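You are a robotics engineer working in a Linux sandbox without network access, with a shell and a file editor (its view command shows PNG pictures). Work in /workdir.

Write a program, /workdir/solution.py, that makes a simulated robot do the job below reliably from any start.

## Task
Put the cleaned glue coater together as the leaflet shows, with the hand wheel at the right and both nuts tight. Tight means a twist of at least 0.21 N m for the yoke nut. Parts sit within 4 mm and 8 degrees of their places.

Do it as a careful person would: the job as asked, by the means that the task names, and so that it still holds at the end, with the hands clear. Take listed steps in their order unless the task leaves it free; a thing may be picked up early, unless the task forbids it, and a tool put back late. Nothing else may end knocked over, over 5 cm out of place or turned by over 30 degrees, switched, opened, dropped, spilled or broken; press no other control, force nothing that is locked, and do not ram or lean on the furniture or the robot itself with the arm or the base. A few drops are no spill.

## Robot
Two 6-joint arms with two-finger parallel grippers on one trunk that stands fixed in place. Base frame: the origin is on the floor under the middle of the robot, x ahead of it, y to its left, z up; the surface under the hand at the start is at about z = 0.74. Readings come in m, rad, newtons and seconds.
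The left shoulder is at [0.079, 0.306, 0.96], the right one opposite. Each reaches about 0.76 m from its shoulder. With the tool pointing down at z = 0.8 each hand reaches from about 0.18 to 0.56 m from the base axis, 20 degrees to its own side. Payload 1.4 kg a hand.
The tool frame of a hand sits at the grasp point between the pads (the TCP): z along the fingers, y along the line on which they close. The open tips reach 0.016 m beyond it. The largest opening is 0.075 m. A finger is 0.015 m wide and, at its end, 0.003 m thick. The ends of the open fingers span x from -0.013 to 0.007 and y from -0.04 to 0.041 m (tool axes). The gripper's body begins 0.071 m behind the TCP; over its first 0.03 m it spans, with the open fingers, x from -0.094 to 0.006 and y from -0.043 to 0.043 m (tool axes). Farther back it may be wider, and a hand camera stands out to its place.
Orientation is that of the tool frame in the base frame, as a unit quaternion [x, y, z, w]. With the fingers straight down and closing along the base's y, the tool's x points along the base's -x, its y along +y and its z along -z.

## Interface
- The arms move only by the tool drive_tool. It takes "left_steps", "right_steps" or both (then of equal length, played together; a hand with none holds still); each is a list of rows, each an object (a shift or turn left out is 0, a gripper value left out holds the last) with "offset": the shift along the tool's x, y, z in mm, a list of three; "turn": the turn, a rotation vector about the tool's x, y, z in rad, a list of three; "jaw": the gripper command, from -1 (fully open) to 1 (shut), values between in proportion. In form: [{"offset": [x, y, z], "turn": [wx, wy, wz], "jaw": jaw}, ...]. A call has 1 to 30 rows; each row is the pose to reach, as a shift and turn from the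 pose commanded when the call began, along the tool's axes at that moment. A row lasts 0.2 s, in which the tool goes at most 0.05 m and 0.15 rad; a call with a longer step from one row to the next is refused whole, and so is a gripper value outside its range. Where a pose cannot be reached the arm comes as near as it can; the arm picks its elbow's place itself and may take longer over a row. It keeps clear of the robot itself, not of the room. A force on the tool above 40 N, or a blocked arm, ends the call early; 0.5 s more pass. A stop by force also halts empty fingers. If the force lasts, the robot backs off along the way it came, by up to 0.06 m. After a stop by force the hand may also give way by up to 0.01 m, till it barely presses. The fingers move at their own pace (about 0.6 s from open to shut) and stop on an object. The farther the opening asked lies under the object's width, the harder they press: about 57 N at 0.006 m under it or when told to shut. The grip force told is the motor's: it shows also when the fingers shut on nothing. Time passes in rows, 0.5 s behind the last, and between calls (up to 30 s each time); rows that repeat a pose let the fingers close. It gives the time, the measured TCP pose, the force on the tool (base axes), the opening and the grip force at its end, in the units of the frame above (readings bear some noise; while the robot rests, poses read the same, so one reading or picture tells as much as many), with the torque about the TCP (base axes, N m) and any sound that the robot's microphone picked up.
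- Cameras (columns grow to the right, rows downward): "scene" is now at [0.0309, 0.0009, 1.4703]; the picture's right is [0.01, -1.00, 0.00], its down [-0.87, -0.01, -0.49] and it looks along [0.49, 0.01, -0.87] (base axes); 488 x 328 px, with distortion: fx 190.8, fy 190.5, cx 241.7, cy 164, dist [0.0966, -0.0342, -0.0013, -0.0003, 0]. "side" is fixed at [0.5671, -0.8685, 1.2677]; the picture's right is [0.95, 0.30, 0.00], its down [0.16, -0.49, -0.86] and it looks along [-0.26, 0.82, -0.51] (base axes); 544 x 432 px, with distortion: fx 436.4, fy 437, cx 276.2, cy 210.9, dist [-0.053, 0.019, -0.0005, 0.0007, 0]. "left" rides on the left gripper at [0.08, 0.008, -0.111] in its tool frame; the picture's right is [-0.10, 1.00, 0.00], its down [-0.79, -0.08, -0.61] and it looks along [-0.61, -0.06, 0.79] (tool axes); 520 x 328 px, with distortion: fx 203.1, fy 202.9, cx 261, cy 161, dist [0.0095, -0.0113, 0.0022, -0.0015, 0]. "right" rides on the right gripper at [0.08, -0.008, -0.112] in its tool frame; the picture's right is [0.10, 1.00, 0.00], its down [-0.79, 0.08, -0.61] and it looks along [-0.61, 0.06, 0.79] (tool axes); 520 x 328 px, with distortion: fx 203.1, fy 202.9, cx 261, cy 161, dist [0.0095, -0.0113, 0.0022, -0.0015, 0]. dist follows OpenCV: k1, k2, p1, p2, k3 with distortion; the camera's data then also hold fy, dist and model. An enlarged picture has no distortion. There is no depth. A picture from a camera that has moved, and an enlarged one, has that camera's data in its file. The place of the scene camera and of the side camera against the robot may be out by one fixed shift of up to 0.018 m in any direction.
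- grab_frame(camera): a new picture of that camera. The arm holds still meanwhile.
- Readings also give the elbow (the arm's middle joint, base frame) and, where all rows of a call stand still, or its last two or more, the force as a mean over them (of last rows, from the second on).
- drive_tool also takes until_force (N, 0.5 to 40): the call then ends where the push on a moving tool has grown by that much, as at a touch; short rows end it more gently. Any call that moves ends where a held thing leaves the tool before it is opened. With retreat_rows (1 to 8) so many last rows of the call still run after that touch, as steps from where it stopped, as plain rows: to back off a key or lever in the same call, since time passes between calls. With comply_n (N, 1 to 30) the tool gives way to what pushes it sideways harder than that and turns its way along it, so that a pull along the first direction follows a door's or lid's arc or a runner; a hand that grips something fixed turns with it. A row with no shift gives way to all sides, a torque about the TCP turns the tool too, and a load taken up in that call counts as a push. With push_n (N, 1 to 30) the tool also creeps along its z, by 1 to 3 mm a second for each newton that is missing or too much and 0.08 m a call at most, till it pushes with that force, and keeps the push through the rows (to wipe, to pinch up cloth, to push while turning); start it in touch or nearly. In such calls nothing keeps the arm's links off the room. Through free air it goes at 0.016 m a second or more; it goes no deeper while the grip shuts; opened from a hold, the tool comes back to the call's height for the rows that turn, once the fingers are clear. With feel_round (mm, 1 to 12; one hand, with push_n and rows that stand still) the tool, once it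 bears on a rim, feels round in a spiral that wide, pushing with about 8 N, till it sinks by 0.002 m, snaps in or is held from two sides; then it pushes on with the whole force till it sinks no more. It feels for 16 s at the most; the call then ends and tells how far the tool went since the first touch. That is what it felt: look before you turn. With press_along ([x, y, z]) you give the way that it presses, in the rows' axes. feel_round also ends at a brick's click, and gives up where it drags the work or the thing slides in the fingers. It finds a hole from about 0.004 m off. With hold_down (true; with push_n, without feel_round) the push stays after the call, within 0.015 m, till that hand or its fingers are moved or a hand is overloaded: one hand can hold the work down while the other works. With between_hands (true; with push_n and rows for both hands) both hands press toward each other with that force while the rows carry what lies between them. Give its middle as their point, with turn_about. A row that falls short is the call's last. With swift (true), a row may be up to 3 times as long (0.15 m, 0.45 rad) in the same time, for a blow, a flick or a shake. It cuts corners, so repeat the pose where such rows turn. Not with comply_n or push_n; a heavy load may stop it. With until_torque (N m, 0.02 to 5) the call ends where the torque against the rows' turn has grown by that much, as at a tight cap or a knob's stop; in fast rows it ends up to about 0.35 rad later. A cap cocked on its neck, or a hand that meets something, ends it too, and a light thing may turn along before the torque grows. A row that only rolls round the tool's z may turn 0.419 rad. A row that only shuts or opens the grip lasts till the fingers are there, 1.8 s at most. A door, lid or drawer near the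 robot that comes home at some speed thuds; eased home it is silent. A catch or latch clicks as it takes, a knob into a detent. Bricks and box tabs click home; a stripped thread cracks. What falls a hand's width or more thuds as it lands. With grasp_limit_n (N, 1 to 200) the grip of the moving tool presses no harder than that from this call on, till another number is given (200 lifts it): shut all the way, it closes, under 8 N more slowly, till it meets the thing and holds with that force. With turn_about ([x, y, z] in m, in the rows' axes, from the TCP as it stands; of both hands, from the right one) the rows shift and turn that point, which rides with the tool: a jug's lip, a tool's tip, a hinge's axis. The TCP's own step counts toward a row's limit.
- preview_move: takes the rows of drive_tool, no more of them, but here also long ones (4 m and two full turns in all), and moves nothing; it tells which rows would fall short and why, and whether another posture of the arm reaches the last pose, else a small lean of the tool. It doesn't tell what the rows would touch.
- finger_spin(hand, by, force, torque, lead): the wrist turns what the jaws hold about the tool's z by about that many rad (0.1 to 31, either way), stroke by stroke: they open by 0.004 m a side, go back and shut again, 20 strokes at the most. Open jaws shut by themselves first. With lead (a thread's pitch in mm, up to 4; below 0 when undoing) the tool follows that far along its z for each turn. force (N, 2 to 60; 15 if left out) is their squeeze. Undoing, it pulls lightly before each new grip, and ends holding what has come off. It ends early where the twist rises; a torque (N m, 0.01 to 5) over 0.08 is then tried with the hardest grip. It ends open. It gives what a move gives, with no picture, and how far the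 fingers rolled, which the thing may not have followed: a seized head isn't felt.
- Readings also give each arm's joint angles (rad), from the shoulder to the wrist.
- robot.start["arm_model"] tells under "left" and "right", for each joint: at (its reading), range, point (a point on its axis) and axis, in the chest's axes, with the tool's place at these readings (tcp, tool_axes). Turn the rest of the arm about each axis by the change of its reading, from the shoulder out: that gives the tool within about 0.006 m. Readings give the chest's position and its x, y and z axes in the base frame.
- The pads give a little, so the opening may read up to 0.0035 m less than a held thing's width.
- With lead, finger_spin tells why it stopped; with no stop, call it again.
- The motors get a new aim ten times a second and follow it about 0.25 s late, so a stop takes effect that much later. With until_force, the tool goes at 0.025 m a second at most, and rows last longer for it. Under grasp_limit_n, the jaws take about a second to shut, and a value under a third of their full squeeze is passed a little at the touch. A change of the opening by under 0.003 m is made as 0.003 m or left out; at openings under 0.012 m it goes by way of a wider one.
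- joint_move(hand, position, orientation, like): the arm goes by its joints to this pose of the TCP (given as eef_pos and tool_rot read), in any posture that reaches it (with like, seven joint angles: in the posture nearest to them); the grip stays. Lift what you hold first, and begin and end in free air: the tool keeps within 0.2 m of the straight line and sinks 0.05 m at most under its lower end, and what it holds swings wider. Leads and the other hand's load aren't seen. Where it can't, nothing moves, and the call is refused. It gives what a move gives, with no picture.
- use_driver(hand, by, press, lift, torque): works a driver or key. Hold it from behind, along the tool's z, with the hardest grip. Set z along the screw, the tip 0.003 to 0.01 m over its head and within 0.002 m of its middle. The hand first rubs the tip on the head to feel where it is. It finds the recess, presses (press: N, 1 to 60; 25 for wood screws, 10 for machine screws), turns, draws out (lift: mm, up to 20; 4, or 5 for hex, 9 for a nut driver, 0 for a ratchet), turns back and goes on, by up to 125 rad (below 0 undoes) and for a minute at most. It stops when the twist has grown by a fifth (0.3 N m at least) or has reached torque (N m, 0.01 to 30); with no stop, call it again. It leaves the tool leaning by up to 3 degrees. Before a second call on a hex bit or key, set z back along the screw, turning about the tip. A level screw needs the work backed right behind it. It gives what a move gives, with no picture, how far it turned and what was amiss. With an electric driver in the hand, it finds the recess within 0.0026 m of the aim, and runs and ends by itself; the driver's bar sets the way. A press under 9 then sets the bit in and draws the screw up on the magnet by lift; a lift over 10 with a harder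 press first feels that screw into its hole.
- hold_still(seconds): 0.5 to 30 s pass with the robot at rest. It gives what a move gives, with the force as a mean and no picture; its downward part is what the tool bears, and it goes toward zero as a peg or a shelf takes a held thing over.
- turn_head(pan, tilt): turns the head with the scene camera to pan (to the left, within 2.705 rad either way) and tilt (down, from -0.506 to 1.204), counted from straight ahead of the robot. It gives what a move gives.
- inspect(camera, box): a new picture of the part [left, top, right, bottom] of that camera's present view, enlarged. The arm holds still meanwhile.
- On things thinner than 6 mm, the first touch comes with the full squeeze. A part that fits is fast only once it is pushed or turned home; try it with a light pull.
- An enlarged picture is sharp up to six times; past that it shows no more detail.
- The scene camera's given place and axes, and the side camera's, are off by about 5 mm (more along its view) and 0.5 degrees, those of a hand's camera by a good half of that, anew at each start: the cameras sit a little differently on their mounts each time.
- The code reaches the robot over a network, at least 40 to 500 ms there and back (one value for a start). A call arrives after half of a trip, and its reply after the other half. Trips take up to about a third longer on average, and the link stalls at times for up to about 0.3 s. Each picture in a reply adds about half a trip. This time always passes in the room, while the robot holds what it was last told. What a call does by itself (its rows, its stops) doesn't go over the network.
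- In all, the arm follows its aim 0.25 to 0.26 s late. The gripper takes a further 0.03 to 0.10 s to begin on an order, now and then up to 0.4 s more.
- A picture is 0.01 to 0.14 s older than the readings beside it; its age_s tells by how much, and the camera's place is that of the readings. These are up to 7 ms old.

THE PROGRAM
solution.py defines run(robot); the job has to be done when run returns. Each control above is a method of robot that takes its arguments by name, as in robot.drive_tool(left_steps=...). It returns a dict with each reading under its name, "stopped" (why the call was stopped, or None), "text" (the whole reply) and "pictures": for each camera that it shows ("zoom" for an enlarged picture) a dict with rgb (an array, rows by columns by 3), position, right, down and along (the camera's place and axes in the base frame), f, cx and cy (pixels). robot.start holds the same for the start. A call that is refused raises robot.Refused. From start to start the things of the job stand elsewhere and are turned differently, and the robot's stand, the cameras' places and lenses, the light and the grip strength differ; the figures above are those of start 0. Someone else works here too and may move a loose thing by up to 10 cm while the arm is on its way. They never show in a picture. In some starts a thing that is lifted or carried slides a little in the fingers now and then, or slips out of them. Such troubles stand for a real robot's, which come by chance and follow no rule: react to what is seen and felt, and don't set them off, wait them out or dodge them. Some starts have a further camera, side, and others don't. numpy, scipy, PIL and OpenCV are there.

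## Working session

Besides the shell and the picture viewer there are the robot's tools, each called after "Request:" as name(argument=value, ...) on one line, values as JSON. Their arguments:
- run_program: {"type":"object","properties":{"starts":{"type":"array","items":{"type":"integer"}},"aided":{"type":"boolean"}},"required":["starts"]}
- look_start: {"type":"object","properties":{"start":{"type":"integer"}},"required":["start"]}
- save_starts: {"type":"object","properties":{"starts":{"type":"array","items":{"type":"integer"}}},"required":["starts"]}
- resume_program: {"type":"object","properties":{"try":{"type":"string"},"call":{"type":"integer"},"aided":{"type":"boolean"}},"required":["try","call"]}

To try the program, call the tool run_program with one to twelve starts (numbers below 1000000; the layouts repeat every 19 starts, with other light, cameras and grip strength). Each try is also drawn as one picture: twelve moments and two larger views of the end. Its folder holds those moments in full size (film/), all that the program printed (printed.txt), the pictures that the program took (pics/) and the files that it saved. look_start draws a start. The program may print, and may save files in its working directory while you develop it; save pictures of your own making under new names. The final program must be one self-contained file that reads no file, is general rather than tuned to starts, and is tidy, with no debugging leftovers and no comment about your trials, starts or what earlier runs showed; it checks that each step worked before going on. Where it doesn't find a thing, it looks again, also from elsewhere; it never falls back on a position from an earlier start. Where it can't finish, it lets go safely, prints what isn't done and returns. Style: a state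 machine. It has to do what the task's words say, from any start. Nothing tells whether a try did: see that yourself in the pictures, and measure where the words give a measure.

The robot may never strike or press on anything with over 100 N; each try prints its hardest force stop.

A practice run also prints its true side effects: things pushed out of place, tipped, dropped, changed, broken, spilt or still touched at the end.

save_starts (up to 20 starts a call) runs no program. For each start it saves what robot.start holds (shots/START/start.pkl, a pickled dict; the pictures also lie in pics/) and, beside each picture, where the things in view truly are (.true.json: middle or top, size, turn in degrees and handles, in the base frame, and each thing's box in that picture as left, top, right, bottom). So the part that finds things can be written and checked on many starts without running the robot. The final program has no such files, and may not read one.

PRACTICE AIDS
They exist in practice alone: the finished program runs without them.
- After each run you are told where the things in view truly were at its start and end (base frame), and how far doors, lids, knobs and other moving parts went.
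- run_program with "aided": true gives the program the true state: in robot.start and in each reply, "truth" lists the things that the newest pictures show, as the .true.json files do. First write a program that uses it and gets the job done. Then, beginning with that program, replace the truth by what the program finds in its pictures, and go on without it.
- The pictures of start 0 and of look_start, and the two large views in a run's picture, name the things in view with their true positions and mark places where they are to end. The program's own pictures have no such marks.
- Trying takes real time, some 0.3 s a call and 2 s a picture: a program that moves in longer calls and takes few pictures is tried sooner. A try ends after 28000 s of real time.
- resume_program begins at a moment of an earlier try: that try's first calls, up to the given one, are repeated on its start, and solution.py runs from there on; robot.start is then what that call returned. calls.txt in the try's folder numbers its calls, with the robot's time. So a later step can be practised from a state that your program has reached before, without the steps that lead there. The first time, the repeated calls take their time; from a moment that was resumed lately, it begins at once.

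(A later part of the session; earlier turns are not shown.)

```bash
cd /workdir; cat src/a_geom.py src/b_parts.py
```

```text
"""Puts the glue coater together as its leaflet shows.

Every part is known by its shape alone.  The head camera finds the parts, a
hand's camera measures each one before it is gripped and again, against the
frame, before it is fitted.  A state machine takes the leaflet's steps in
order and checks each of them in a picture.
"""
import enum
import itertools

import cv2
import numpy as np
from scipy.spatial import ConvexHull, cKDTree
from scipy.spatial.transform import Rotation

MM = 1e-3
DEG = np.pi / 180
EX, EY, EZ = np.eye(3)


# ---------------------------------------------------------------- poses

def rot(vector):
    """Rotation matrix of a rotation vector."""
    return cv2.Rodrigues(np.asarray(vector, float).reshape(3, 1))[0]


def rotvec(matrix):
    return Rotation.from_matrix(matrix[:3, :3]).as_rotvec()


def angle_between(A, B):
    """Angle by which the axes of two poses differ."""
    trace = np.sum(A[:3, :3] * B[:3, :3])
    return float(np.arccos(np.clip((trace - 1) / 2, -1, 1)))


def pose(p=(0, 0, 0), R=None):
    T = np.eye(4)
    T[:3, 3] = p
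    if R is not None:
        T[:3, :3] = R
    return T


def turn(axis, angle):
    return pose(R=rot(np.asarray(axis, float) * angle))


def hinge(at, axis, angles):
    """Poses at a point, turned about the axis with this index by each of the angles."""
    T = np.broadcast_to(pose(at), np.shape(angles) + (4, 4)).copy()
    i, j = (axis + 1) % 3, (axis + 2) % 3
    T[..., i, i] = T[..., j, j] = np.cos(angles)
    T[..., j, i], T[..., i, j] = np.sin(angles), -np.sin(angles)
    return T


def inv(T):
    """Inverse of a pose or of a stack of poses."""
    back = np.zeros_like(T)
    back[..., :3, :3] = np.swapaxes(T[..., :3, :3], -1, -2)
    back[..., :3, 3] = -np.einsum("...ji,...j->...i", T[..., :3, :3], T[..., :3, 3])
    back[..., 3, 3] = 1
    return back


def apply(T, points):
    return np.asarray(points) @ T[:3, :3].T + T[:3, 3]


def shifted(T, by):
    """A pose, or a stack of poses, moved along the outer axes."""
    moved = T.copy()
    moved[..., :3, 3] += by
    return moved


def backed(T, by):
    """A pose, or a stack of poses, drawn back along its own z."""
    return shifted(T, -by * T[..., :3, 2])


def about(point, R):
    """The motion that turns space about a point."""
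    return pose(point - R @ point, R)


def nudged(T, step):
    """The pose moved by a shift and a turn about its origin (outer axes)."""
    return pose(T[:3, 3] + step[:3], rot(step[3:]) @ T[:3, :3])


def step_between(A, B):
    """The shift and turn that nudge A into B."""
    return np.r_[B[:3, 3] - A[:3, 3], rotvec(B[:3, :3] @ A[:3, :3].T)]


def blend(A, B, share):
    return nudged(A, step_between(A, B) * share)


def unit(v):
    v = np.asarray(v, float)
    return v / np.maximum(np.linalg.norm(v, axis=-1, keepdims=True), 1e-12)


def norm(v):
    return float(np.linalg.norm(v))


def wrap(angle):
    return (angle + np.pi) % (2 * np.pi) - np.pi


def yaw_of(T):
    return float(np.arctan2(T[1, 0], T[0, 0]))


def swing(a, b):
    """The shortest rotation that takes direction a to direction b."""
    a, b = unit(a), unit(b)
    axis = np.cross(a, b)
    if norm(axis) < 1e-9:
        axis = np.cross(a, EX if abs(a[0]) < 0.9 else EY) * 1e-9
    return rot(unit(axis * 1e9) * np.arctan2(norm(axis), a @ b))


# ---------------------------------------------------------------- shapes

def box(x0, x1, y0, y1, z0, z1):
    """Corners of a box (all shapes are given in mm)."""
    return np.array(list(itertools.product((x0, x1), (y0, y1), (z0, z1))), float)


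def ring(radius, sides=32):
    a = np.arange(sides) * 2 * np.pi / sides
    return radius * np.c_[np.cos(a), np.sin(a)]


def lathe(profile, at=(0, 0), sides=32):
    """Corners of a convex turned piece along z; profile: (z, radius) pairs."""
    return np.vstack([np.c_[ring(r, sides) + at, np.full(sides, z)] for z, r in profile])


def shaft(x0, x1, radius, sides=32):
    """Corners of a cylinder along x."""
    return lathe(((x0, radius), (x1, radius)), sides=sides)[:, [2, 0, 1]]


def slab(levels):
    """Corners of a piece with oblong sections; levels: (z, x0, x1, y0, y1)."""
    return np.array([(x, y, z) for z, *ends in levels for x in ends[:2] for y in ends[2:]], float)


def rim(radius, z, at=(0, 0)):
    """The upper or lower edge of a hole along z, as a closed line."""
    return np.c_[ring(radius, 24) + at, np.full(24, z)]


class Shape:
    """A solid made of convex pieces, with points spread along its edges."""

    def __init__(self, pieces, lines=(), spacing=1.5, rounding=0.0):
        self.pieces = [np.asarray(p, float) * MM for p in pieces]
        self.spacing = spacing * MM
        faces, edges = zip(*(self._hull(p) for p in self.pieces))
        self.planes = np.vstack(faces)
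        self.first = np.cumsum([0] + [len(f) for f in faces[:-1]])
        self.corners = np.vstack(self.pieces)
        self.low, self.high = self.corners.min(0), self.corners.max(0)
        self.radius = float(np.linalg.norm(self.corners, axis=1).max())
        radii = np.broadcast_to(rounding, len(edges)) * MM
        rows = [self._outer(self._spread(e), k, radii[k]) for k, e in enumerate(edges)]
        for points, normal in lines:
            points = np.asarray(points, float) * MM
            ends = np.roll(points, -1, 0)
            rows.append(self._spread([(a, b, normal, normal) for a, b in zip(points, ends)]))
        rows = np.vstack(rows)
        self.points, self.tangents = rows[:, 0:3], rows[:, 3:6]
        self.left, self.right, self.length = rows[:, 6:9], rows[:, 9:12], rows[:, 12]
        self.smooth, self.rounding = rows[:, 13] > 0, rows[:, 14]

    @staticmethod
    def _hull(corners):
        hull = ConvexHull(corners)
        planes = hull.equations
        key = planes * (1, 1, 1, 100)
        label = (np.abs(key[:, None] - key[None]).max(2) < 1e-4).argmax(1)
        edges = []
        for i, near in enumerate(hull.neighbors):
            for k, j in enumerate(near):
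                if i < j and label[i] != label[j]:
                    a, b = corners[np.delete(hull.simplices[i], k)]
                    edges.append((a, b, planes[i, :3], planes[j, :3]))
        return planes[np.unique(label)], edges

    def _spread(self, edges):
        rows = []
        for a, b, left, right in edges:
            length = norm(b - a)
            count = max(1, round(length / self.spacing))
            along = (np.arange(count)[:, None] + 0.5) / count
            smooth = 0.93 < np.dot(left, right) < 1 - 1e-9
            rest = np.r_[(b - a) / length, left, right, length / count, smooth, 0]
            rows.append(np.c_[a + along * (b - a), np.tile(rest, (count, 1))])
        return np.vstack(rows)

    def _outer(self, rows, piece, rounding):
        """Drops edge points that lie in the solid or on a seam of two pieces."""
        u = rows[:, 6:9]
        v = np.cross(rows[:, 3:6], u)
        a = (np.arange(24)[:, None, None] + 0.5) * np.pi / 12
        around = rows[:, :3] + 0.3 * MM * (np.cos(a) * u + np.sin(a) * v)
        inside = (self._depths(around.reshape(-1, 3)) < 1e-7).reshape(24, len(rows), -1)
        own, every = inside[:, :, piece].sum(0), inside.any(2).sum(0)
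        seam = (every > own) & ((every >= 11) & (every <= 14) | (rows[:, 13] > 0))
        rows[:, 14] = rounding * (every == own) * (np.abs(np.sum(u * rows[:, 9:12], 1)) < 0.1)
        return rows[(every < 23) & ~seam]

    def _depths(self, points):
        beyond = points @ self.planes[:, :3].T + self.planes[:, 3]
        return np.maximum.reduceat(beyond, self.first, axis=1)

    def clearance(self, points):
        """How far points lie outside the solid, at least (below 0: inside)."""
        return self._depths(points).min(1)

    def skin(self, spacing):
        """Points spread over the surface, the edges included."""
        points = []
        for corners in self.pieces:
            for triangle in corners[ConvexHull(corners).simplices]:
                sides = np.linalg.norm(np.roll(triangle, 1, 0) - np.roll(triangle, 2, 0), axis=1)
                a, b, c = np.roll(triangle, -sides.argmax(), 0)
                u, v = np.meshgrid(*(np.linspace(0, 1, int(2 * norm(p - a) / spacing) + 2) for p in (b, c)))
                within = u + v <= 1 + 1e-9
                points.append(a + np.outer(u[within], b - a) + np.outer(v[within], c - a))
        points = np.vstack(points)
        points = points[np.argsort(-self._depths(points).min(1).round(4), kind="stable")]
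        points = np.vstack([self.points[~self.smooth], points[self.clearance(points) > -0.5 * MM]])
        return points[np.unique(np.floor(points / spacing + 0.37), axis=0, return_index=True)[1]]

    def hides(self, points, eye, swell=-0.15 * MM):
        """Which points the solid hides from an eye."""
        if not len(points):
            return np.zeros(0, bool)
        start = (points @ self.planes[:, :3].T + (self.planes[:, 3] - swell)).astype(np.float32)
        end = (self.planes[:, :3] @ eye + self.planes[:, 3] - swell).astype(np.float32)
        with np.errstate(divide="ignore", invalid="ignore"):
            cross = start / (start - end)
        enter = np.where(start > 0, np.where(end > 0, 2, cross), 0)
        leave = np.where((end > 0) & (start <= 0), cross, 1)
        enter = np.maximum.reduceat(enter, self.first, axis=1)
        leave = np.minimum.reduceat(leave, self.first, axis=1)
        return (enter < leave).any(1)

    def seen_from(self, eye, most=None):
        """The edge points that an eye sees: index, place, length and whether on an outline."""
        ray = eye - self.points
        a = np.einsum("ij,ij->i", ray, self.left) > 0
        b = np.einsum("ij,ij->i", ray, self.right) > 0
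        index = np.flatnonzero(np.where(self.smooth, a != b, a | b))
        weight = self.length[index]
        if most and len(index) > most:
            total = np.cumsum(weight)
            marks = (np.arange(most) + 0.5) * total[-1] / most
            chosen, counts = np.unique(np.searchsorted(total, marks), return_counts=True)
            index, weight = index[chosen], counts * total[-1] / most
        free = ~self.hides(self.points[index], eye)
        index, outline = index[free], (a != b)[index[free]]
        corner = self.left[index] + self.right[index]
        graze = unit(np.cross(ray[index], self.tangents[index]))
        graze *= np.sign(np.sum(graze * corner, 1, keepdims=True))
        bulge = np.where(outline[:, None], graze, unit(corner))
        points = self.points[index] + self.rounding[index, None] * (bulge - corner)
        return index, points, weight[free], outline


# ---------------------------------------------------------------- the gripper

TIP = 16 * MM
WIDEST = 75 * MM
FINGER_LEVELS = ((16, -6, 5.5, 0.2, 2.9), (-9.4, -24.8, 5.5, 0.3, 7.2), (-34, -47.2, 6, 2, 16.6),
                 (-52, -74, 7, 2, 25), (-56, -95, 7, 2, 26), (-71, -95, 7, 0, 27))
FINGER = [slab(FINGER_LEVELS[k:k + 2]) for k in range(5)]
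PALM = [box(-85, 0, -43, 43, -71, -61), box(-96, 8, -45, 45, -90, -71),
        box(-96, -70, -19, 19, -116, -90), box(-20, 80, -14, 14, -132, -116),
        lathe(((-195, 32), (-90, 32)), (-44, 0), 12),
        np.array([(87 + x, y, -122 + z) for x, z in ring(20, 4) for y in (-23, 23)])]
FINGER_ENDS = {s: Shape([p * (1, s, 1) for p in FINGER[:2]], spacing=1) for s in (-1, 1)}
FINGER_SCREENS = {s: Shape([p * (1, s, 1) for p in FINGER], spacing=50) for s in (-1, 1)}
PALM_SCREEN = Shape(PALM[:2], spacing=50)


class Field:
    """How far each point round a solid lies from it, looked up in a grid."""

    FAR = 25 * MM

    def __init__(self, pieces, cell):
        self.cell = cell
        corners = np.vstack(pieces) * MM
        self.low = corners.min(0) - self.FAR
        size = np.ceil((corners.max(0) + self.FAR - self.low) / cell).astype(int)
        self.grid = np.full(size, self.FAR, np.float32)
        for piece in pieces:
            solid = Shape([piece], spacing=50)
            first = ((solid.low - self.FAR - self.low) / cell).astype(int)
            last = np.minimum(((solid.high + self.FAR - self.low) / cell).astype(int), size)
            x, y, z = np.ix_(*(self.low[k] + (np.arange(first[k], last[k]) + 0.5) * cell for k in range(3)))
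            part = self.grid[tuple(map(slice, first, last))]
            beyond = np.maximum(np.maximum(abs(x - np.clip(x, solid.low[0], solid.high[0])),
                                           abs(y - np.clip(y, solid.low[1], solid.high[1]))),
                                abs(z - np.clip(z, solid.low[2], solid.high[2])))
            beyond[beyond == 0] = -1
            for a, b, c, d in solid.planes:
                np.maximum(beyond, a * x + b * y + c * z + d, out=beyond)
            np.minimum(part, beyond, out=part)
        self.grid[[0, -1]] = self.grid[:, [0, -1]] = self.grid[:, :, [0, -1]] = self.FAR

    def __call__(self, x, y, z):
        index = [np.clip(((v - low) / self.cell).astype(np.int32), 0, n - 1)
                 for v, low, n in zip((x, y, z), self.low, self.grid.shape)]
        return self.grid[index[0], index[1], index[2]]


FINGER_FIELD, PALM_FIELD = Field(FINGER, 1 * MM), Field(PALM, 2 * MM)
FINGER_CORNERS, PALM_CORNERS = np.vstack(FINGER) * MM, np.vstack(PALM) * MM


def gripper_clearance(tools, gaps, points):
    """For each tool pose and opening, how far the gripper stays from the points."""
    gaps = np.broadcast_to(gaps, len(tools))
    least = np.full(len(tools), Field.FAR)
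    chunk = max(1, 400000 // max(len(points), 1))
    for k in range(0, len(tools) if len(points) else 0, chunk):
        back = inv(tools[k:k + chunk]).astype(np.float32)
        x, y, z = np.moveaxis(back[:, :3, :3] @ points.T.astype(np.float32) + back[:, :3, 3:], 1, 0)
        finger = FINGER_FIELD(x, np.abs(y) - gaps[k:k + chunk, None].astype(np.float32) / 2, z)
        least[k:k + chunk] = np.minimum(finger, PALM_FIELD(x, y, z)).min(1)
    return least


def gripper_corners(tools, gaps):
    """The corners of the gripper for each tool pose and opening."""
    half = np.broadcast_to(gaps, len(tools))[:, None, None] / 2 * EY
    fingers = FINGER_CORNERS + half
    local = np.concatenate([fingers, fingers * (1, -1, 1), PALM_CORNERS + 0 * half], 1)
    return local @ np.swapaxes(tools[:, :3, :3], 1, 2) + tools[:, None, :3, 3]


def gripper_screens(tool, gap, swell=1.2 * MM):
    """The gripper as something that hides things from a camera."""
    fingers = [(FINGER_SCREENS[s], tool @ pose(s * gap / 2 * EY), swell) for s in (-1, 1)]
    return fingers + [(PALM_SCREEN, tool, swell)]


# ---------------------------------------------------------------- the parts
# Each part has the frame's axes when it is in place: x along the rollers
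# toward the hand wheel, y toward the back, z up.

SIDES = (-1, 1)
POST_X, STUD_Y, POST_TOP, STUD_TOP, SOCKET_Y, SOCKET_TOP = 78, 22, 124, 149.8, -54, 28.3


def frame_shape():
    rounded, sharp = [box(-100, 100, -80.3, 44.2, 2.9, 14.5)], []
    for s in SIDES:
        rounded.append(box(72 * s, 84 * s, -32, 32, 14.5, 28.2))
        for t in SIDES:
            rounded.append(box(72 * s, 84 * s, 12.2 * t, 32 * t, 28.2, POST_TOP))
            radius, top = (3.85, STUD_TOP) if s == t else (3.55, 136)
            sharp.append(lathe(((POST_TOP, radius), (top - 2, radius), (top, 2.5)),
                               (POST_X * s, STUD_Y * t), 20))
        sharp += [box(-30, 30, 30 * s, 31.5 * s, 14.5, 18.7), box(60.5 * s, 61.8 * s, -14.5, 14.5, 14.5, 18.7),
                  box(20.3 * s, 24.5 * s, SOCKET_Y - 16.6, SOCKET_Y + 16.6, 14.5, SOCKET_TOP),
                  box(-20.3, 20.3, SOCKET_Y + 12.4 * s, SOCKET_Y + 16.6 * s, 14.5, SOCKET_TOP)]
    return Shape(rounded + sharp, spacing=2, rounding=[1.8] * len(rounded) + [0] * len(sharp))


def grooved(solid_z, groove_z, radius=5.4):
    """A bearing's body between two levels, with a half-round groove at the second."""
    a = np.linspace(-np.pi / 2, np.pi / 2, 7)
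    y, z = radius * np.sin(a), groove_z + np.sign(solid_z - groove_z) * radius * np.cos(a)
    return [box(-10, 10, radius * s, 11.7 * s, solid_z, groove_z) for s in SIDES] + [
        np.array([(x, y[k], level) for x in (-10, 10) for k in (i, i + 1) for level in (solid_z, z[k])])
        for i in range(6)]


def flanges(z0, z1):
    return [box(6.65 * s, 10 * s, 11.7 * t, 16 * t, z0, z1) for s in SIDES for t in SIDES]


def roller(half, right_end):
    return ([shaft(-half, half, 20, 48), shaft(-94, -67.1, 5, 20), shaft(67.1, right_end, 5, 20)]
            + [shaft(half * s, 67.1 * s, 7.35, 20) for s in SIDES])


def trough_shape():
    def outline(inset, z):
        bend = (55.2, 24.5) + ring(3.3 - inset, 8)[:3]
        flat = np.vstack([bend, bend[::-1] * (-1, 1), -bend, bend[::-1] * (1, -1)])
        return np.c_[flat, np.full(len(flat), z)]

    loops = [outline(inset, z) for inset in (0, 1.25) for z in (-9.6, 11)]
    walls = [np.vstack([loop[[k - 1, k]] for loop in loops]) for k in range(12)]
    return Shape([np.vstack([outline(0, -10.6), loops[0]])] + walls, spacing=2)


def yoke_shape():
    holes = [(rim(4.4, 4 * u, (POST_X * s, STUD_Y * t)), u * EZ) for s in SIDES for t in SIDES for u in SIDES]
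    ends = [box(64.7 * s, 91 * s, -34, 34, -4, 4) for s in SIDES]
    return Shape([box(-64.7, 64.7, -14.2, 14.2, -4, 4)] + ends, holes)


def turns(axis, count):
    return [turn(axis, 2 * np.pi * k / count) for k in range(count)]


def with_flip(alike, axis):
    return alike + [S @ turn(axis, np.pi) for S in alike]


class Hold:
    """Two opposite faces that the fingers can close on (mm).

    anchors lie midway between the faces; depths say how far along the fingers
    an anchor may lie; cants are the angles by which the fingers may be askew
    about the part's x.
    """

    def __init__(self, axis, width, anchors, depths, worth=0.0, area=110, cants=(0,), spare=9):
        self.axis, self.width, self.anchors = axis, width * MM, np.array(anchors, float) * MM
        self.depths, self.worth, self.area = np.array(depths) * MM, worth, area * MM ** 2
        self.cants, self.spare = np.array(cants) * DEG, spare * MM


class Kind:
    """A sort of part: its shape, its symmetry, how it may be held and how it may lie."""

    def __init__(self, name, shape, alike, holds, downs=(), mass=0.03):
        self.name, self.shape, self.alike, self.holds = name, shape, np.array(alike), holds
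        self.mass = mass
        self.axis = unit(rotvec(self.alike[1])).round() if len(alike) > 30 else None
        self.rests = [pose(R=swing(down, -EZ)) for down in [-EZ, *downs]]
        self.cloud = shape.skin(4 * MM)
        self._grips = None

    @property
    def grips(self):
        if self._grips is None:
            self._grips = Grips(self)
        return self._grips

    def lowest(self, T):
        return float(apply(T, self.shape.corners)[:, 2].min())

    def nearest(self, T, other):
        """Of the poses that look like T, the one turned most like the other."""
        return max(T @ self.alike, key=lambda A: np.sum(A[:3, :3] * other[:3, :3]))


def along_x(reach, step, y=0, z=0):
    return [(x, y, z) for x in range(-reach, reach + 1, step)]


def bearing_holds(levels, height, middle=0):
    depths = (4, 9, 12, 15, 18)
    return [Hold(EX, 20, [(0, y, z) for z in levels for y in (-6, 0, 6)], depths, area=150),
            Hold(EY, 32, [(8.3 * s, 0, z) for z in levels for s in SIDES], (6, 9, 12, 14), -0.8, 80),
            Hold(EZ, height, [(0, 11 * s, middle) for s in SIDES], (4, 9, 13), -0.4, 100)]


FRAME = Kind("frame", frame_shape(), [np.eye(4)],
             [Hold(EX, 49, [(0, SOCKET_Y, 22.3)], (10, 12, 14), area=150),
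              Hold(EX, 12, [(POST_X * s, 23 * t, 40) for s in SIDES for t in SIDES], (4, 9), area=200)], mass=0)
TROUGH = Kind("trough", trough_shape(), turns(EZ, 2),
              [Hold(EY, 55.6, along_x(30, 15, z=4), (7, 11), area=160),
               Hold(EY, 1.5, along_x(30, 15, 27.2, 5), (9, 12), -0.4, 140),
               Hold(EX, 1.5, [(57.9, 0, 5)], (9, 12), -0.6, 140)], [EZ], mass=0.1)
LOWER = Kind("lower bearing", Shape(grooved(-8, 8) + flanges(-8, 8), spacing=1), turns(EZ, 2),
             bearing_holds([0], 16), [EZ, EX, EY], mass=0.06)
MIDDLE = Kind("middle bearing", Shape(grooved(0, 21) + grooved(0, -21) + flanges(-21, 21), spacing=1),
              with_flip(turns(EZ, 2), EX), bearing_holds([0, 12], 42), [EX, EY])
UPPER = Kind("upper bearing", Shape(grooved(3.4, -12.5) + flanges(-12.5, 3.4)
                                    + [lathe(((3.4, 3.5), (10.4, 3.5), (12.5, 2.55)), sides=20)], spacing=1),
             turns(EZ, 2), bearing_holds([-4.5], 16, -4.5), [EX, EY, (0, 0.58, 0.81), (0.81, 0, 0.58)])
SLEEVE = Kind("sleeve", Shape([lathe(((-10, 8), (10, 8)))], [(rim(3.9, 10 * s), s * EZ) for s in SIDES], 1),
              with_flip(turns(EZ, 36), EX),
              [Hold(EY, 16, [(0, 0, z) for z in (-4, 0, 4)], (2, 6, 9, 12), area=90, spare=7),
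               Hold(EZ, 20, [(0, 0, 0)], (6, 10), -0.6, 80)], [EX], mass=0.01)
NUT = Kind("nut", Shape([lathe(((-2.1, 15), (8, 15)), sides=12), lathe(((-8, 8.3), (-2.1, 8.3)), sides=24)],
                        [(rim(4.2, 8 * s), s * EZ) for s in SIDES], 1), turns(EZ, 36),
           [Hold(EY, 29.4, [(0, 0, 3)], (4, 7, 10, 12), area=50)], [EZ, (0.67, 0, -0.74)], mass=0.06)
STEEL = Kind("steel roller", Shape(roller(52.3, 106) + [shaft(106, 116, 23.6, 48)], spacing=2), turns(EX, 36),
             [Hold(EY, 40, along_x(40, 10), (10,), area=80, spare=10)], mass=0.5)
RUBBER = Kind("rubber roller", Shape(roller(53.7, 94), spacing=2), with_flip(turns(EX, 36), EZ),
              [Hold(EY, 40, along_x(40, 10), (4, 9), spare=10)], mass=0.25)
YOKE = Kind("yoke", yoke_shape(), with_flip(turns(EZ, 2), EX),
            [Hold(EY, 28.4, along_x(40, 20), (8, 11, 14), area=100, cants=(-24, -16, -8, 0, 8, 16, 24)),
             Hold(EX, 26.3, [(77.85, 25, 0)], (8, 11, 14), -0.8, 90)], mass=0.15)
FEED = Kind("feed table", Shape([box(-50, 50, -22, 22, 21.1, 24.5), box(-19.8, 19.8, -11.8, 11.8, -24.5, 21.1)],
                                spacing=2), turns(EZ, 2),
            [Hold(EY, 44, along_x(30, 15, z=22.8), (3, 7, 10), -0.2, 50, (-16, -8, 0, 8, 16)),
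             Hold(EX, 39.6, [(0, 0, z) for z in (-12, -3, 6, 13)], (6, 11), area=150),
             Hold(EY, 23.6, [(8, 0, z) for z in (-12, -3, 6)], (6, 11), area=150),
             Hold(EZ, 3.4, [(38, -14, 22.8), (38, 14, 22.8), (38, 0, 22.8)], (6,), -0.8, 150)],
            [EZ, (0.835, 0, -0.55), (0, 0.976, -0.218)], mass=0.1)
STANDS = Shape([box(73 * s, 83 * s, -14, 14, -28, 6) for s in SIDES], spacing=4).skin(4 * MM)


class Grips:
    """All ways to hold a kind of part: tool poses in the part's axes, and their worth."""

    def __init__(self, kind):
        found = [self._on(kind, hold) for hold in kind.holds]
        G, width, spare, worth = (np.concatenate(column) for column in zip(*found))
        probe = np.sin(np.arange(16.0)).reshape(4, 4) * (1, 1, 1, 30)
        marks = np.einsum("sij,njk,ik->sn", kind.alike, G, probe).min(0)
        keep = np.unique(marks.round(6), return_index=True)[1]
        keep = keep[gripper_clearance(G[keep], width[keep] + 8 * MM, kind.cloud) > 2.4 * MM]
        self.G, self.width, self.worth = G[keep], width[keep], worth[keep]
        self.opening = np.minimum(self.width + 2 * spare[keep], WIDEST)

    @staticmethod
    def _on(kind, hold):
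        u, v = np.roll(hold.axis, 1), np.roll(hold.axis, 2)
        steps = np.arange(-26, 26.1, 1.3) * MM
        a = np.arange(72)[:, None] * 5 * DEG
        rows = []
        for anchor, sign, cant in itertools.product(hold.anchors, SIDES, hold.cants):
            face = anchor + (steps[:, None, None] * u + steps[:, None] * v).reshape(-1, 3)
            for side in SIDES:
                face = face[kind.shape.clearance(face + side * (hold.width / 2 - 0.6 * MM) * hold.axis) <= 0]
            z = np.cos(a) * u + np.sin(a) * v
            y = np.tile(sign * hold.axis, (len(z), 1))
            axes = np.stack([np.cross(y, z), y, z], 2)
            sunk = hold.width / 2 * abs(np.tan(cant))
            for depth in hold.depths:
                local = (face - anchor) @ axes + (-1.5 * MM, 0, depth)
                behind = TIP - local[..., 2]
                pad = ((behind > 0.5 * MM) & (behind < 28 * MM) & (local[..., 0] < 5.5 * MM)
                       & (local[..., 0] > -6 * MM - 0.73 * behind))
                count = pad.sum(1)
                middle = (pad @ face) / np.maximum(count, 1)[:, None]
                lever = np.linalg.norm(np.cross(middle, hold.axis), axis=1)
                cover = np.minimum(count * (1.3 * MM) ** 2 / hold.area, 1)
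                worth = (hold.worth - 2 * (1 - cover) - lever * (10 + 60 * kind.mass)
                         - (0.3 + 1.5 * abs(cant)) * (cant != 0))
                G = np.tile(np.eye(4), (len(z), 1, 1))
                G[:, :3, :3] = rot(cant * EX) @ axes
                G[:, :3, 3] = anchor - G[:, :3, :3] @ (-1.5 * MM, 0, depth - sunk)
                good = (cover > 0.45) & ((cant == 0) | (np.abs(z[:, 0]) < 0.8))
                rows.append((G[good], worth[good]))
        G, worth = (np.concatenate(column) for column in zip(*rows))
        return G, np.full(len(G), hold.width), np.full(len(G), hold.spare), worth
```

```bash
cd /workdir; cat src/c_see.py src/d_reach.py
```

```text
# ---------------------------------------------------------------- pictures

class View:
    """A picture without distortion, the pose of its camera, and what stands before that."""

    def __init__(self, picture, camera=None, screens=()):
        self.rgb, self.screens = picture["rgb"], list(screens)
        self.f = float(picture["f"])
        self.centre = np.array([picture["cx"], picture["cy"]], float)
        self.size = np.array(self.rgb.shape[1::-1])
        self.T = camera_pose(picture) if camera is None else camera
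        self._tones = {}

    @property
    def eye(self):
        return self.T[:3, 3]

    def carry(self, motion):
        self.T = motion @ self.T
        self.screens = [(shape, motion @ T, swell) for shape, T, swell in self.screens]

    def project(self, points):
        local = (np.asarray(points) - self.eye) @ self.T[:3, :3]
        depth = np.maximum(local[..., 2], 1e-3)
        return self.centre + self.f * local[..., :2] / depth[..., None], depth

    def ray(self, pixel):
        flat = (np.asarray(pixel, float) - self.centre) / self.f
        return unit(np.concatenate([flat, np.ones_like(flat[..., :1])], -1) @ self.T[:3, :3].T)

    def on_level(self, pixel, z):
        """Where the rays of pixels meet a level plane."""
        ray = self.ray(pixel)
        return self.eye + ray * ((z - self.eye[2]) / np.minimum(ray[..., 2:], -1e-3))

    def within(self, pixels, margin=2):
        return np.all((pixels > margin) & (pixels < self.size - 1 - margin), axis=-1)

    def tones(self, blur=0.8):
        """Brightness and two colour differences, nearly free of the light's strength."""
        if blur not in self._tones:
            soft = cv2.GaussianBlur(self.rgb.astype(np.float32), (0, 0), blur)
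            r, g, b = np.moveaxis(np.log(soft + 22), 2, 0)
            self._tones[blur] = np.dstack([(r + g + b) / 3, 1.6 * (r - g), 1.2 * ((r + g) / 2 - b)])
        return self._tones[blur]


def camera_pose(picture):
    u, _, v = np.linalg.svd(np.c_[picture["right"], picture["down"], picture["along"]])
    return pose(picture["position"], u @ v)


class Edges:
    """The edges of a placed shape as a view should show them."""

    def __init__(self, view, shape, T, screens=(), most=500):
        back = inv(T)
        index, points, weight, outline = shape.seen_from(apply(back, view.eye), most)
        points = apply(T, points)
        pixels, depth = view.project(points)
        keep = view.within(pixels) & (depth > 0.045)
        for other, place, swell in [*screens, *view.screens]:
            back = inv(place)
            keep[keep] = ~other.hides(apply(back, points[keep]), apply(back, view.eye), swell)
        self.index, self.outline = index[keep], outline[keep]
        self.points, self.pixels, self.depth = points[keep], pixels[keep], depth[keep]
        ahead = self.points + 1e-4 * shape.tangents[self.index] @ T[:3, :3].T
        along = (view.project(ahead)[0] - self.pixels) / 1e-4
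        self.weight = weight[keep] * np.linalg.norm(along, axis=1)
        self.along = unit(along)
        self.across = self.along[:, ::-1] * (1, -1)

    def __len__(self):
        return len(self.index)

    def search(self, view, reach):
        """For each point the likeliest edge across it: offset (px) and firmness."""
        if not len(self):
            return np.zeros(0), np.zeros(0)
        stride = max(1.0, reach / 8)
        count = int(np.ceil(reach / stride)) + 2
        steps = np.arange(-count, count + 1) * stride
        grid = (self.pixels[:, None, None] + steps[None, :, None, None] * self.across[:, None, None]
                + np.array([-1.5, 0, 1.5])[None, None, :, None] * stride * self.along[:, None, None])
        grid = grid.reshape(len(self), -1, 2).astype(np.float32)
        tones = view.tones(0.8 if stride < 1.5 else 1.6)
        strip = cv2.remap(tones, grid[..., 0], grid[..., 1], cv2.INTER_LINEAR,
                          borderMode=cv2.BORDER_REPLICATE).reshape(len(self), -1, 3, 3)
        mean = strip.mean(2)
        rise = np.linalg.norm(mean[:, 2:] - mean[:, :-2], axis=2)
        slant = np.linalg.norm(strip[:, 1:-1, 2] - strip[:, 1:-1, 0], axis=2) / 1.5
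        before, here, after = rise[:, :-2], rise[:, 1:-1], rise[:, 2:]
        peak = (here >= before) & (here > after)
        shift = 0.5 * (after - before) / np.maximum(2 * here - before - after, 1e-6)
        offsets = steps[2:-2] + np.clip(shift, -0.5, 0.5) * stride
        clear = np.maximum(here - 1.5 * slant[:, 1:-1], 0)
        firm = peak * clear ** 2 / (clear ** 2 + 0.05 ** 2)
        best = (firm * here ** 0.3 * np.exp(-1.5 * (offsets / reach) ** 2)).argmax(1)
        rows = np.arange(len(self))
        return offsets[rows, best], firm[rows, best]

    def slopes(self, view, origin):
        """How the offsets change with a shift and a turn about origin."""
        flat = (self.pixels - view.centre) / view.f
        local = np.c_[self.across, -np.einsum("ij,ij->i", self.across, flat)]
        push = local @ view.T[:3, :3].T * (view.f / self.depth)[:, None]
        return np.c_[push, np.cross(self.points - origin, push)]


class Fit:
    """A fitted pose, how sure it is, and how well the pictures bear it out."""

    def __init__(self, T, information, found, expected):
        self.T, self.information = T, information
        self.found, self.expected = found, expected
        self.share = found / max(expected, 1e-9)
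        self.score = found - 0.45 * expected


def prior(shift, turn_by, axes=None):
    """Information matrix of a pose known within so many m and rad."""
    spread = np.r_[np.broadcast_to(shift, 3), np.broadcast_to(turn_by, 3)].astype(float)
    frame = np.kron(np.eye(2), np.eye(3) if axes is None else axes[:3, :3])
    return frame @ np.diag(spread ** -2.0) @ frame.T


def fit(views, bodies, T, known=None, reach=3 * MM, screens=(), anchor=None, most=500):
    """Moves a rigid group of shapes till their edges lie on those in the views.

    bodies are (shape, pose in the group) pairs; screens are (shape, pose, swell)
    of things that may hide them; known is the information about anchor.
    """
    anchor = T if anchor is None else anchor
    known = prior(0.02, 0.3) if known is None else known
    scale = [v.f / norm(v.eye - T[:3, 3]) for v in views]
    reaches = [max(reach * s, 2.5) for s in scale]
    last = 0
    while last < 2:
        last += max(reaches) <= 2.5
        rows, found, expected = [], 0.0, 0.0
        for view, wide in zip(views, reaches):
            for k, (shape, place) in enumerate(bodies):
                others = [(s, T @ p, -0.15 * MM) for j, (s, p) in enumerate(bodies) if j != k]
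                edges = Edges(view, shape, T @ place, list(screens) + others, most)
                if not len(edges):
                    continue
                offset, firm = edges.search(view, wide)
                weight = edges.weight * np.where(edges.outline, 1.0, 0.6)
                near = np.maximum(0.12 / edges.depth, 1)
                weight /= near ** 2
                found += weight @ (firm * np.exp(-0.5 * (offset / near / 1.2) ** 2))
                expected += weight.sum()
                rows.append(np.c_[edges.slopes(view, T[:3, 3]), offset,
                                  firm * weight / 12, near * wide / 3.5])
        if not rows:
            return Fit(T, known, 0.0, 0.0)
        rows = np.vstack(rows)
        slopes, offset, weight, noise = rows[:, :6], rows[:, 6], rows[:, 7], rows[:, 8]
        pull = step_between(T, anchor)
        step = np.zeros(6)
        for soft in (3.0, 2.0, 1.5, 1.2):
            miss = (offset - slopes @ step) / (noise * soft)
            trust = weight / noise ** 2 / (1 + miss ** 2) ** 2
            information = slopes.T @ (slopes * trust[:, None]) + known
            step = np.linalg.solve(information, slopes.T @ (trust * offset) + known @ pull)
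        T = nudged(T, step)
        reaches = [max(r * 0.65, 2.5) for r in reaches]
    return Fit(T, information, found, expected)


class Outlines:
    """A reduced picture's edges, sorted by direction, for sliding shapes over."""

    BINS = 12

    def __init__(self, view, shrink):
        self.view, self.shrink = view, max(shrink, 1.0)
        size = np.round(view.size / self.shrink).astype(int)
        self.ratio = size / view.size
        tones = cv2.resize(view.tones(max(0.8, round(0.4 * self.shrink, 1))), tuple(size),
                           interpolation=cv2.INTER_AREA)
        dx = cv2.Sobel(tones, cv2.CV_32F, 1, 0) / 4
        dy = cv2.Sobel(tones, cv2.CV_32F, 0, 1) / 4
        xx, yy, xy = (dx * dx).sum(2), (dy * dy).sum(2), (dx * dy).sum(2)
        rise = np.sqrt(np.hypot(xx - yy, 2 * xy))
        way = 0.5 * np.arctan2(2 * xy, xx - yy)
        cols, rows = np.meshgrid(*(np.arange(n, dtype=np.float32) for n in size))
        beside = [cv2.remap(rise, cols + s * np.cos(way), rows + s * np.sin(way), cv2.INTER_LINEAR,
                            borderMode=cv2.BORDER_REPLICATE) for s in (-1, 1)]
        firm = (rise >= np.maximum(*beside)) * rise ** 2 / (rise ** 2 + 0.08 ** 2)
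        maps = []
        for k in range(self.BINS):
            m = (firm * np.maximum(np.cos(2 * (way - k * np.pi / self.BINS)), 0) ** 3).astype(np.float32)
            near = cv2.dilate(m, np.ones((3, 3), np.uint8))
            far = cv2.dilate(m, cv2.getStructuringElement(cv2.MORPH_ELLIPSE, (5, 5)))
            maps.append(np.maximum(np.maximum(m, 0.8 * near), 0.45 * far))
        self.maps = np.array(maps) - 0.35
        self.pad = 0

    def slide(self, edges, span, stride=1):
        """Scores of the edges at shifts up to span px of the full picture."""
        count = int(span / self.shrink / stride) * stride
        if count + 1 > self.pad:
            self.pad = count + 1
            self.padded = np.pad(self.maps, ((0, 0), (self.pad,) * 2, (self.pad,) * 2),
                                 constant_values=-0.1)
        _, height, width = self.padded.shape
        steps = np.arange(-count, count + 1, stride)
        cells = np.round(np.vstack([(e.pixels + 0.5) * self.ratio - 0.5 for e in edges]))
        cells = cells.astype(int) + self.pad
        across = np.vstack([e.across for e in edges])
        bins = np.round(np.arctan2(across[:, 1], across[:, 0]) * self.BINS / np.pi).astype(int)
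        start = ((bins % self.BINS) * height + cells[:, 1]) * width + cells[:, 0]
        weight = np.concatenate([e.weight * np.where(e.outline, 1.0, 0.6) for e in edges])
        taken = self.padded.ravel()[start[:, None] + (steps[:, None] * width + steps).ravel()]
        scores = (weight.astype(np.float32) @ taken).reshape(len(steps), -1)
        return scores, steps

    def best(self, bodies, T, span, screens=(), most=160, stride=1):
        """Score and pose of a group's best place up to span m sideways from T."""
        view = self.view
        edges = [Edges(view, shape, T @ place, screens, most) for shape, place in bodies]
        if not sum(len(e) for e in edges):
            return -np.inf, T
        pixel, depth = view.project(T[:3, 3])
        scores, steps = self.slide(edges, span * view.f / depth, stride)
        row, col = np.unravel_index(scores.argmax(), scores.shape)
        moved = pixel + np.array([steps[col], steps[row]]) / self.ratio
        return float(scores[row, col]), about(view.eye, swing(view.ray(pixel), view.ray(moved))) @ T


# ---------------------------------------------------------------- the arms' reach

HANDS = ("right", "left")
LIMITS = np.array([(-2.583, 3.019), (-1.536, 2.059), (0.035, 3.054), (-1.536, 1.536), (0.035, 3.107),
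                   (-2.059, 2.059)])
UPPER_ARM, FOREARM, CRANK, WRIST = 0.264, np.hypot(0.245, 0.06), np.arctan2(0.06, 0.245), 0.074
TO_WRIST = np.array([-0.044, 0, -0.1663])
FLANGE = turn(EY, np.pi / 2) @ pose(-TO_WRIST)


class Linkage:
    """An arm's joints and links, with the errors that its camera has revealed."""

    SPREAD = np.r_[[12 * MM] * 3, [1.5 * DEG] * 3, [1.8 * DEG] * 6,
                   np.array([0.06, 0.1, 0.4, 1.2]) * DEG, [1.5 * MM] * 3, [0.35 * DEG] * 3]

    def __init__(self, hand):
        self.side = 1.0 if hand == "right" else -1.0
        self.shoulder = np.array([0.06, -0.3 * self.side, 0.96])
        self.error = np.zeros(len(self.SPREAD))
        self.sightings = []

    def links(self, q):
        s, q = self.side, np.moveaxis(q, -1, 0)
        steps = (hinge(self.shoulder, 2, s * q[0]), hinge(0.02 * EX, 1, q[1]),
                 hinge(UPPER_ARM * EZ, 1, q[2] - np.pi / 2), hinge((0.245, 0, 0.06), 1, q[3]),
                 hinge(WRIST * EX, 2, s * (np.pi / 2 - q[4])), hinge(0 * EX, 0, s * q[5]), FLANGE)
        return list(itertools.accumulate(steps, np.matmul))

    def read_tool(self, q):
        """The tool pose that the robot reads at these joint angles."""
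        return self.links(q)[-1]

    def read_joints(self, T):
        """The joint angles at which the robot reads a tool pose, or a stack of them."""
        R = T[..., :3, :3]
        x, y, z = np.moveaxis(T[..., :3, 3] + R @ TO_WRIST - self.shoulder, -1, 0)
        bearing = np.arctan2(y, x)
        c, s = np.cos(bearing)[..., None], np.sin(bearing)[..., None]
        out, across = c * R[..., 0, :] + s * R[..., 1, :], c * R[..., 1, :] - s * R[..., 0, :]
        pitch = np.arctan2(-R[..., 2, 2], out[..., 2])
        u, v = np.hypot(x, y) - 0.02 - WRIST * np.cos(pitch), z + WRIST * np.sin(pitch)
        bend = (u * u + v * v - UPPER_ARM ** 2 - FOREARM ** 2) / (2 * UPPER_ARM * FOREARM)
        bend = np.where(bend < 1, np.arccos(np.clip(bend, -1, 1)), 1 - bend)
        lift = np.arctan2(u, v) - np.arctan2(FOREARM * np.sin(bend), UPPER_ARM + FOREARM * np.cos(bend))
        return np.stack([self.side * bearing, lift, bend + CRANK, pitch - lift - bend - CRANK + np.pi / 2,
                         np.pi / 2 - self.side * np.arcsin(np.clip(across[..., 2], -1, 1)),
                         self.side * np.arctan2(across[..., 0], across[..., 1])], -1)

    @staticmethod
    def _slip(q, error):
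        """How far the links stand from their readings: offsets, and sag under their weight."""
        fore = q[..., 1] + q[..., 2] - np.pi / 2
        hand = fore + q[..., 3]
        wrist = (1.1 + 0.5 * np.sin(q[..., 4])) * np.cos(hand)
        elbow = 5.3 * np.cos(fore - CRANK) + wrist
        loads = np.stack([0 * hand, 8.6 * np.sin(q[..., 1]) + elbow - 7.5, elbow - 5.8, wrist - 0.6,
                          0.5 * np.sin(hand) * np.cos(q[..., 4]), 0 * hand], -1)
        return error[6:12] + loads * np.r_[0, error[12:16], 0]

    def _ends(self, error):
        return shifted(about(self.shoulder, rot(error[3:6])), error[:3]), nudged(np.eye(4), error[16:])

    def tool(self, q, error=None):
        """Where the tool truly is at these joint readings."""
        error = self.error if error is None else error
        base, tip = self._ends(error)
        return base @ self.read_tool(q + self._slip(q, error)) @ tip

    def joints(self, T):
        """The joint readings that truly bring the tool to a pose, or to a stack of them."""
        base, tip = self._ends(self.error)
        q = self.read_joints(inv(base) @ T @ inv(tip))
        return q - self._slip(q - self.error[6:12], self.error)

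    @staticmethod
    def slack(q):
        """How far joint angles stay from the limits and from a straight elbow (rad)."""
        room = np.minimum(q - LIMITS[:, 0], LIMITS[:, 1] - q).min(-1)
        return np.minimum(room, (q[..., 2] - CRANK - 0.12) / 2)

    def jacobian(self, q, point):
        """Motion of a point on the tool, and the tool's turn, for each joint's turn."""
        links, s = self.links(q), self.side
        axes = [T[:3, :3] @ a for T, a in zip(links, (s * EZ, EY, EY, EY, -s * EZ, s * EX))]
        return np.array([np.r_[np.cross(a, point - T[:3, 3]), a] for a, T in zip(axes, links)]).T

    def balls(self, q):
        """Centres of balls of 45 mm radius that cover the forearm and wrist, for a stack of angles."""
        fore = q[:, 1] + q[:, 2] - np.pi / 2
        hand = fore + q[:, 3]
        elbow = np.c_[0.02 + UPPER_ARM * np.sin(q[:, 1]), UPPER_ARM * np.cos(q[:, 1])]
        along = FOREARM * np.c_[np.cos(fore - CRANK), -np.sin(fore - CRANK)]
        wrist = elbow + along + WRIST * np.c_[np.cos(hand), -np.sin(hand)]
        flat = np.stack([elbow + k * along for k in (0, 0.25, 0.5, 0.75, 1)]
                        + [wrist, wrist + 0.06 * np.c_[np.sin(hand), np.cos(hand)]], 1)
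        bearing = self.side * q[:, :1]
        local = np.stack([flat[..., 0] * np.cos(bearing), flat[..., 0] * np.sin(bearing), flat[..., 1]], -1)
        return self.shoulder + self.error[:3] + local

    def off_body(self, q):
        """How far the arm stays from the room that the robot keeps free round its body."""
        corners, balls = gripper_corners(self.read_tool(q), WIDEST), self.balls(q) - self.error[:3]
        room = []
        for points, radius in ((corners, 0.0), (balls, 0.04)):
            x, y, z = np.moveaxis(points, -1, 0)
            deck = np.hypot(np.maximum(x - 0.16, 0), np.maximum(z - 0.865, 0))
            room.append(np.minimum(deck, np.hypot(x + 0.043, y) - 0.03).min(1) - radius)
        return np.minimum(*room) - 0.018

    def sensitivity(self, q):
        """How the tool's true pose changes with each error, in units of its spread."""
        here = self.tool(q)
        return np.array([step_between(here, self.tool(q, self.error + step)) / 0.01
                         for step in np.diag(self.SPREAD) * 0.01]).T

    def learn(self, q, T, spread):
        """Takes in that the tool was seen at T, with this covariance, at these readings."""
        spread = spread + np.diag(np.r_[[0.5 * MM] * 3, [0.1 * DEG] * 3] ** 2)
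        self.sightings.append([q, T, np.linalg.inv(spread), self.sensitivity(q)])
        for _ in range(4):
            information, pull = np.eye(len(self.error)), -self.error / self.SPREAD
            for joints, seen, firmness, slopes in self.sightings:
                miss = step_between(self.tool(joints), seen)
                trust = firmness / (1 + miss @ firmness @ miss / 30)
                information += slopes.T @ trust @ slopes
                pull += slopes.T @ trust @ miss
            self.error = self.error + np.linalg.solve(information, pull) * self.SPREAD


# ---------------------------------------------------------------- the bench

TABLE_Z = 0.74
MAT_HEIGHT = 9 * MM


class Thing:
    """A part on the bench, in a hand or in its seat."""

    def __init__(self, kind, T):
        self.kind, self.T = kind, T
        self.seat = None

    @property
    def cloud(self):
        return apply(self.T, self.kind.cloud)

    @property
    def place(self):
        return self.T[:3, 3]


class Seat:
    """A part's place in the frame and the way down into it (heights above the seat, mm).

    The part starts down at clear, meets its guides at mouth, and is let go at one
    of drops.  It meets them leaning (degrees about x and y) and off to one side
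    (mm along x and y), so that an edge catches on them as a shove (N) slides it
    to the middle.  The fingers then open by spare.
    """

    def __init__(self, kind, at, clear, mouth, drops, lean, aside, shove=2.5, spare=9):
        self.kind, self.at = kind, pose(np.array(at) * MM)
        self.clear, self.mouth, self.drops = clear * MM, mouth * MM, np.array(drops) * MM
        self.lean, self.aside, self.shove = np.array(lean) * DEG, np.array(aside) * MM, shove
        self.spare = spare * MM
        self.thing, self.tries = None, 0

    def off(self, T):
        """How far a pose (frame's axes) is from this seat; under 1 the part sits in it."""
        home = self.home(T)
        middle = np.vstack([np.diag(self.kind.shape.low), np.diag(self.kind.shape.high)])
        lifted = (apply(T, middle) - apply(home, middle))[:, 2].max()
        return max(lifted / (2.4 * MM), norm((T - home)[:2, 3]) / (3.4 * MM), angle_between(T, home) / (7 * DEG))

    def home(self, T):
        """The part's pose in this seat that looks right and is turned most like T (frame's axes)."""
        at = self.kind.nearest(self.at, T)
        if self.kind.axis is not None:
            at[:3, :3] = swing(T[:3, :3] @ self.kind.axis, at[:3, :3] @ self.kind.axis) @ T[:3, :3]
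        return at


def leaflet_steps():
    """The seats in the order of the leaflet; those of one step are in one list."""
    def pair(kind, z, *way, y=0):
        return [Seat(kind, (POST_X * s, y * s, z), *way) for s in SIDES]

    slot, groove = ((-4.5, 9), (3, -3)), ((0, 3), (-3, 0))
    return [[Seat(TROUGH, (0, 0, 25.2), 120, 4.2, (0,), (-4, 2.5), (-3, -3), 2)],
            pair(LOWER, 36.1, 128, 95.9, (30, 50, 65, 78, 84), *slot),
            [Seat(STEEL, (0, 0, 43.8), 124, 5, (0, 3), *groove, spare=2.4)],
            pair(MIDDLE, 65.1, 112, 79.9, (8, 20, 35, 50, 65), *slot),
            [Seat(RUBBER, (0, 0, 85.8), 82, 5, (0, 3), *groove)],
            pair(UPPER, 98.6, 70, 37.9, (3, 12, 22, 28), *slot),
            pair(SLEEVE, 112, 40, 9, (0, 3), (0, 12), (2.5, 0), 1.5),
            [Seat(YOKE, (0, 0, 128), 42, 25.8, (0, 6), (0, 0), (1.5, 1.5), 1)],
            pair(NUT, 140, 34, 17.8, (12,), (-8, 8), (2, 2), 1.5, y=STUD_Y),
            [Seat(FEED, (0, SOCKET_Y, 39), 45, 13.8, (0, 4), (-6, 4), (-3, -3))]]


class Bench:
    """What is known of the table and the things on it."""

    def __init__(self, frame):
        self.frame = frame
        self.things = [frame]
        self.mats = []
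        self.fixtures = self.reserved = np.zeros((0, 3))
        self.front = np.array([1.0, 0.0, -0.2])

    def inside(self, points):
        """How far points lie behind the table's front edge."""
        return points[..., :2] @ self.front[:2] + self.front[2]

    def ground(self, points, swell=0.0):
        """Height of the table or mat under points."""
        height = np.full(np.shape(points)[:-1], TABLE_Z)
        for T, half in self.mats:
            local = (points[..., :2] - T[:2, 3]) @ T[:2, :2]
            height[np.all(np.abs(local) < half + swell, axis=-1)] = TABLE_Z + MAT_HEIGHT
        return height

    def in_frame(self, T):
        x, y, _ = apply(inv(self.frame.T), T[:3, 3])
        return abs(x) < 0.1 and abs(y) < 0.045

    def move_frame(self, T):
        motion = T @ inv(self.frame.T)
        for thing in self.things:
            if thing.seat or thing is self.frame:
                thing.T = motion @ thing.T

    def cloud(self, without=()):
        return np.vstack([self.fixtures] + [t.cloud for t in self.things if t not in without])

    def clearance(self, linkage, tools, gaps, cloud):
        """How far gripper and arm stay from the cloud, and the gripper from the ground."""
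        corners = gripper_corners(tools, gaps)
        above = (corners[..., 2] - self.ground(corners, 3 * MM)).min(1)
        low, high = corners.min((0, 1)) - Field.FAR, corners.max((0, 1)) + Field.FAR
        apart = gripper_clearance(tools, gaps, cloud[np.all((cloud > low) & (cloud < high), axis=1)])
        q = linkage.joints(tools)
        balls, apart = linkage.balls(q), np.minimum(apart, linkage.off_body(q))
        above = np.minimum(above, balls[..., 2].min(1) - TABLE_Z - 0.06)
        close = balls[..., 2] < cloud[:, 2].max(initial=0) + 0.07
        if close.any():
            room = np.full(close.shape, np.inf)
            room[close] = cKDTree(cloud[::5], balanced_tree=False).query(balls[close], distance_upper_bound=0.08)[0]
            apart = np.minimum(apart, room.min(1) - 0.05)
        return apart, above
```

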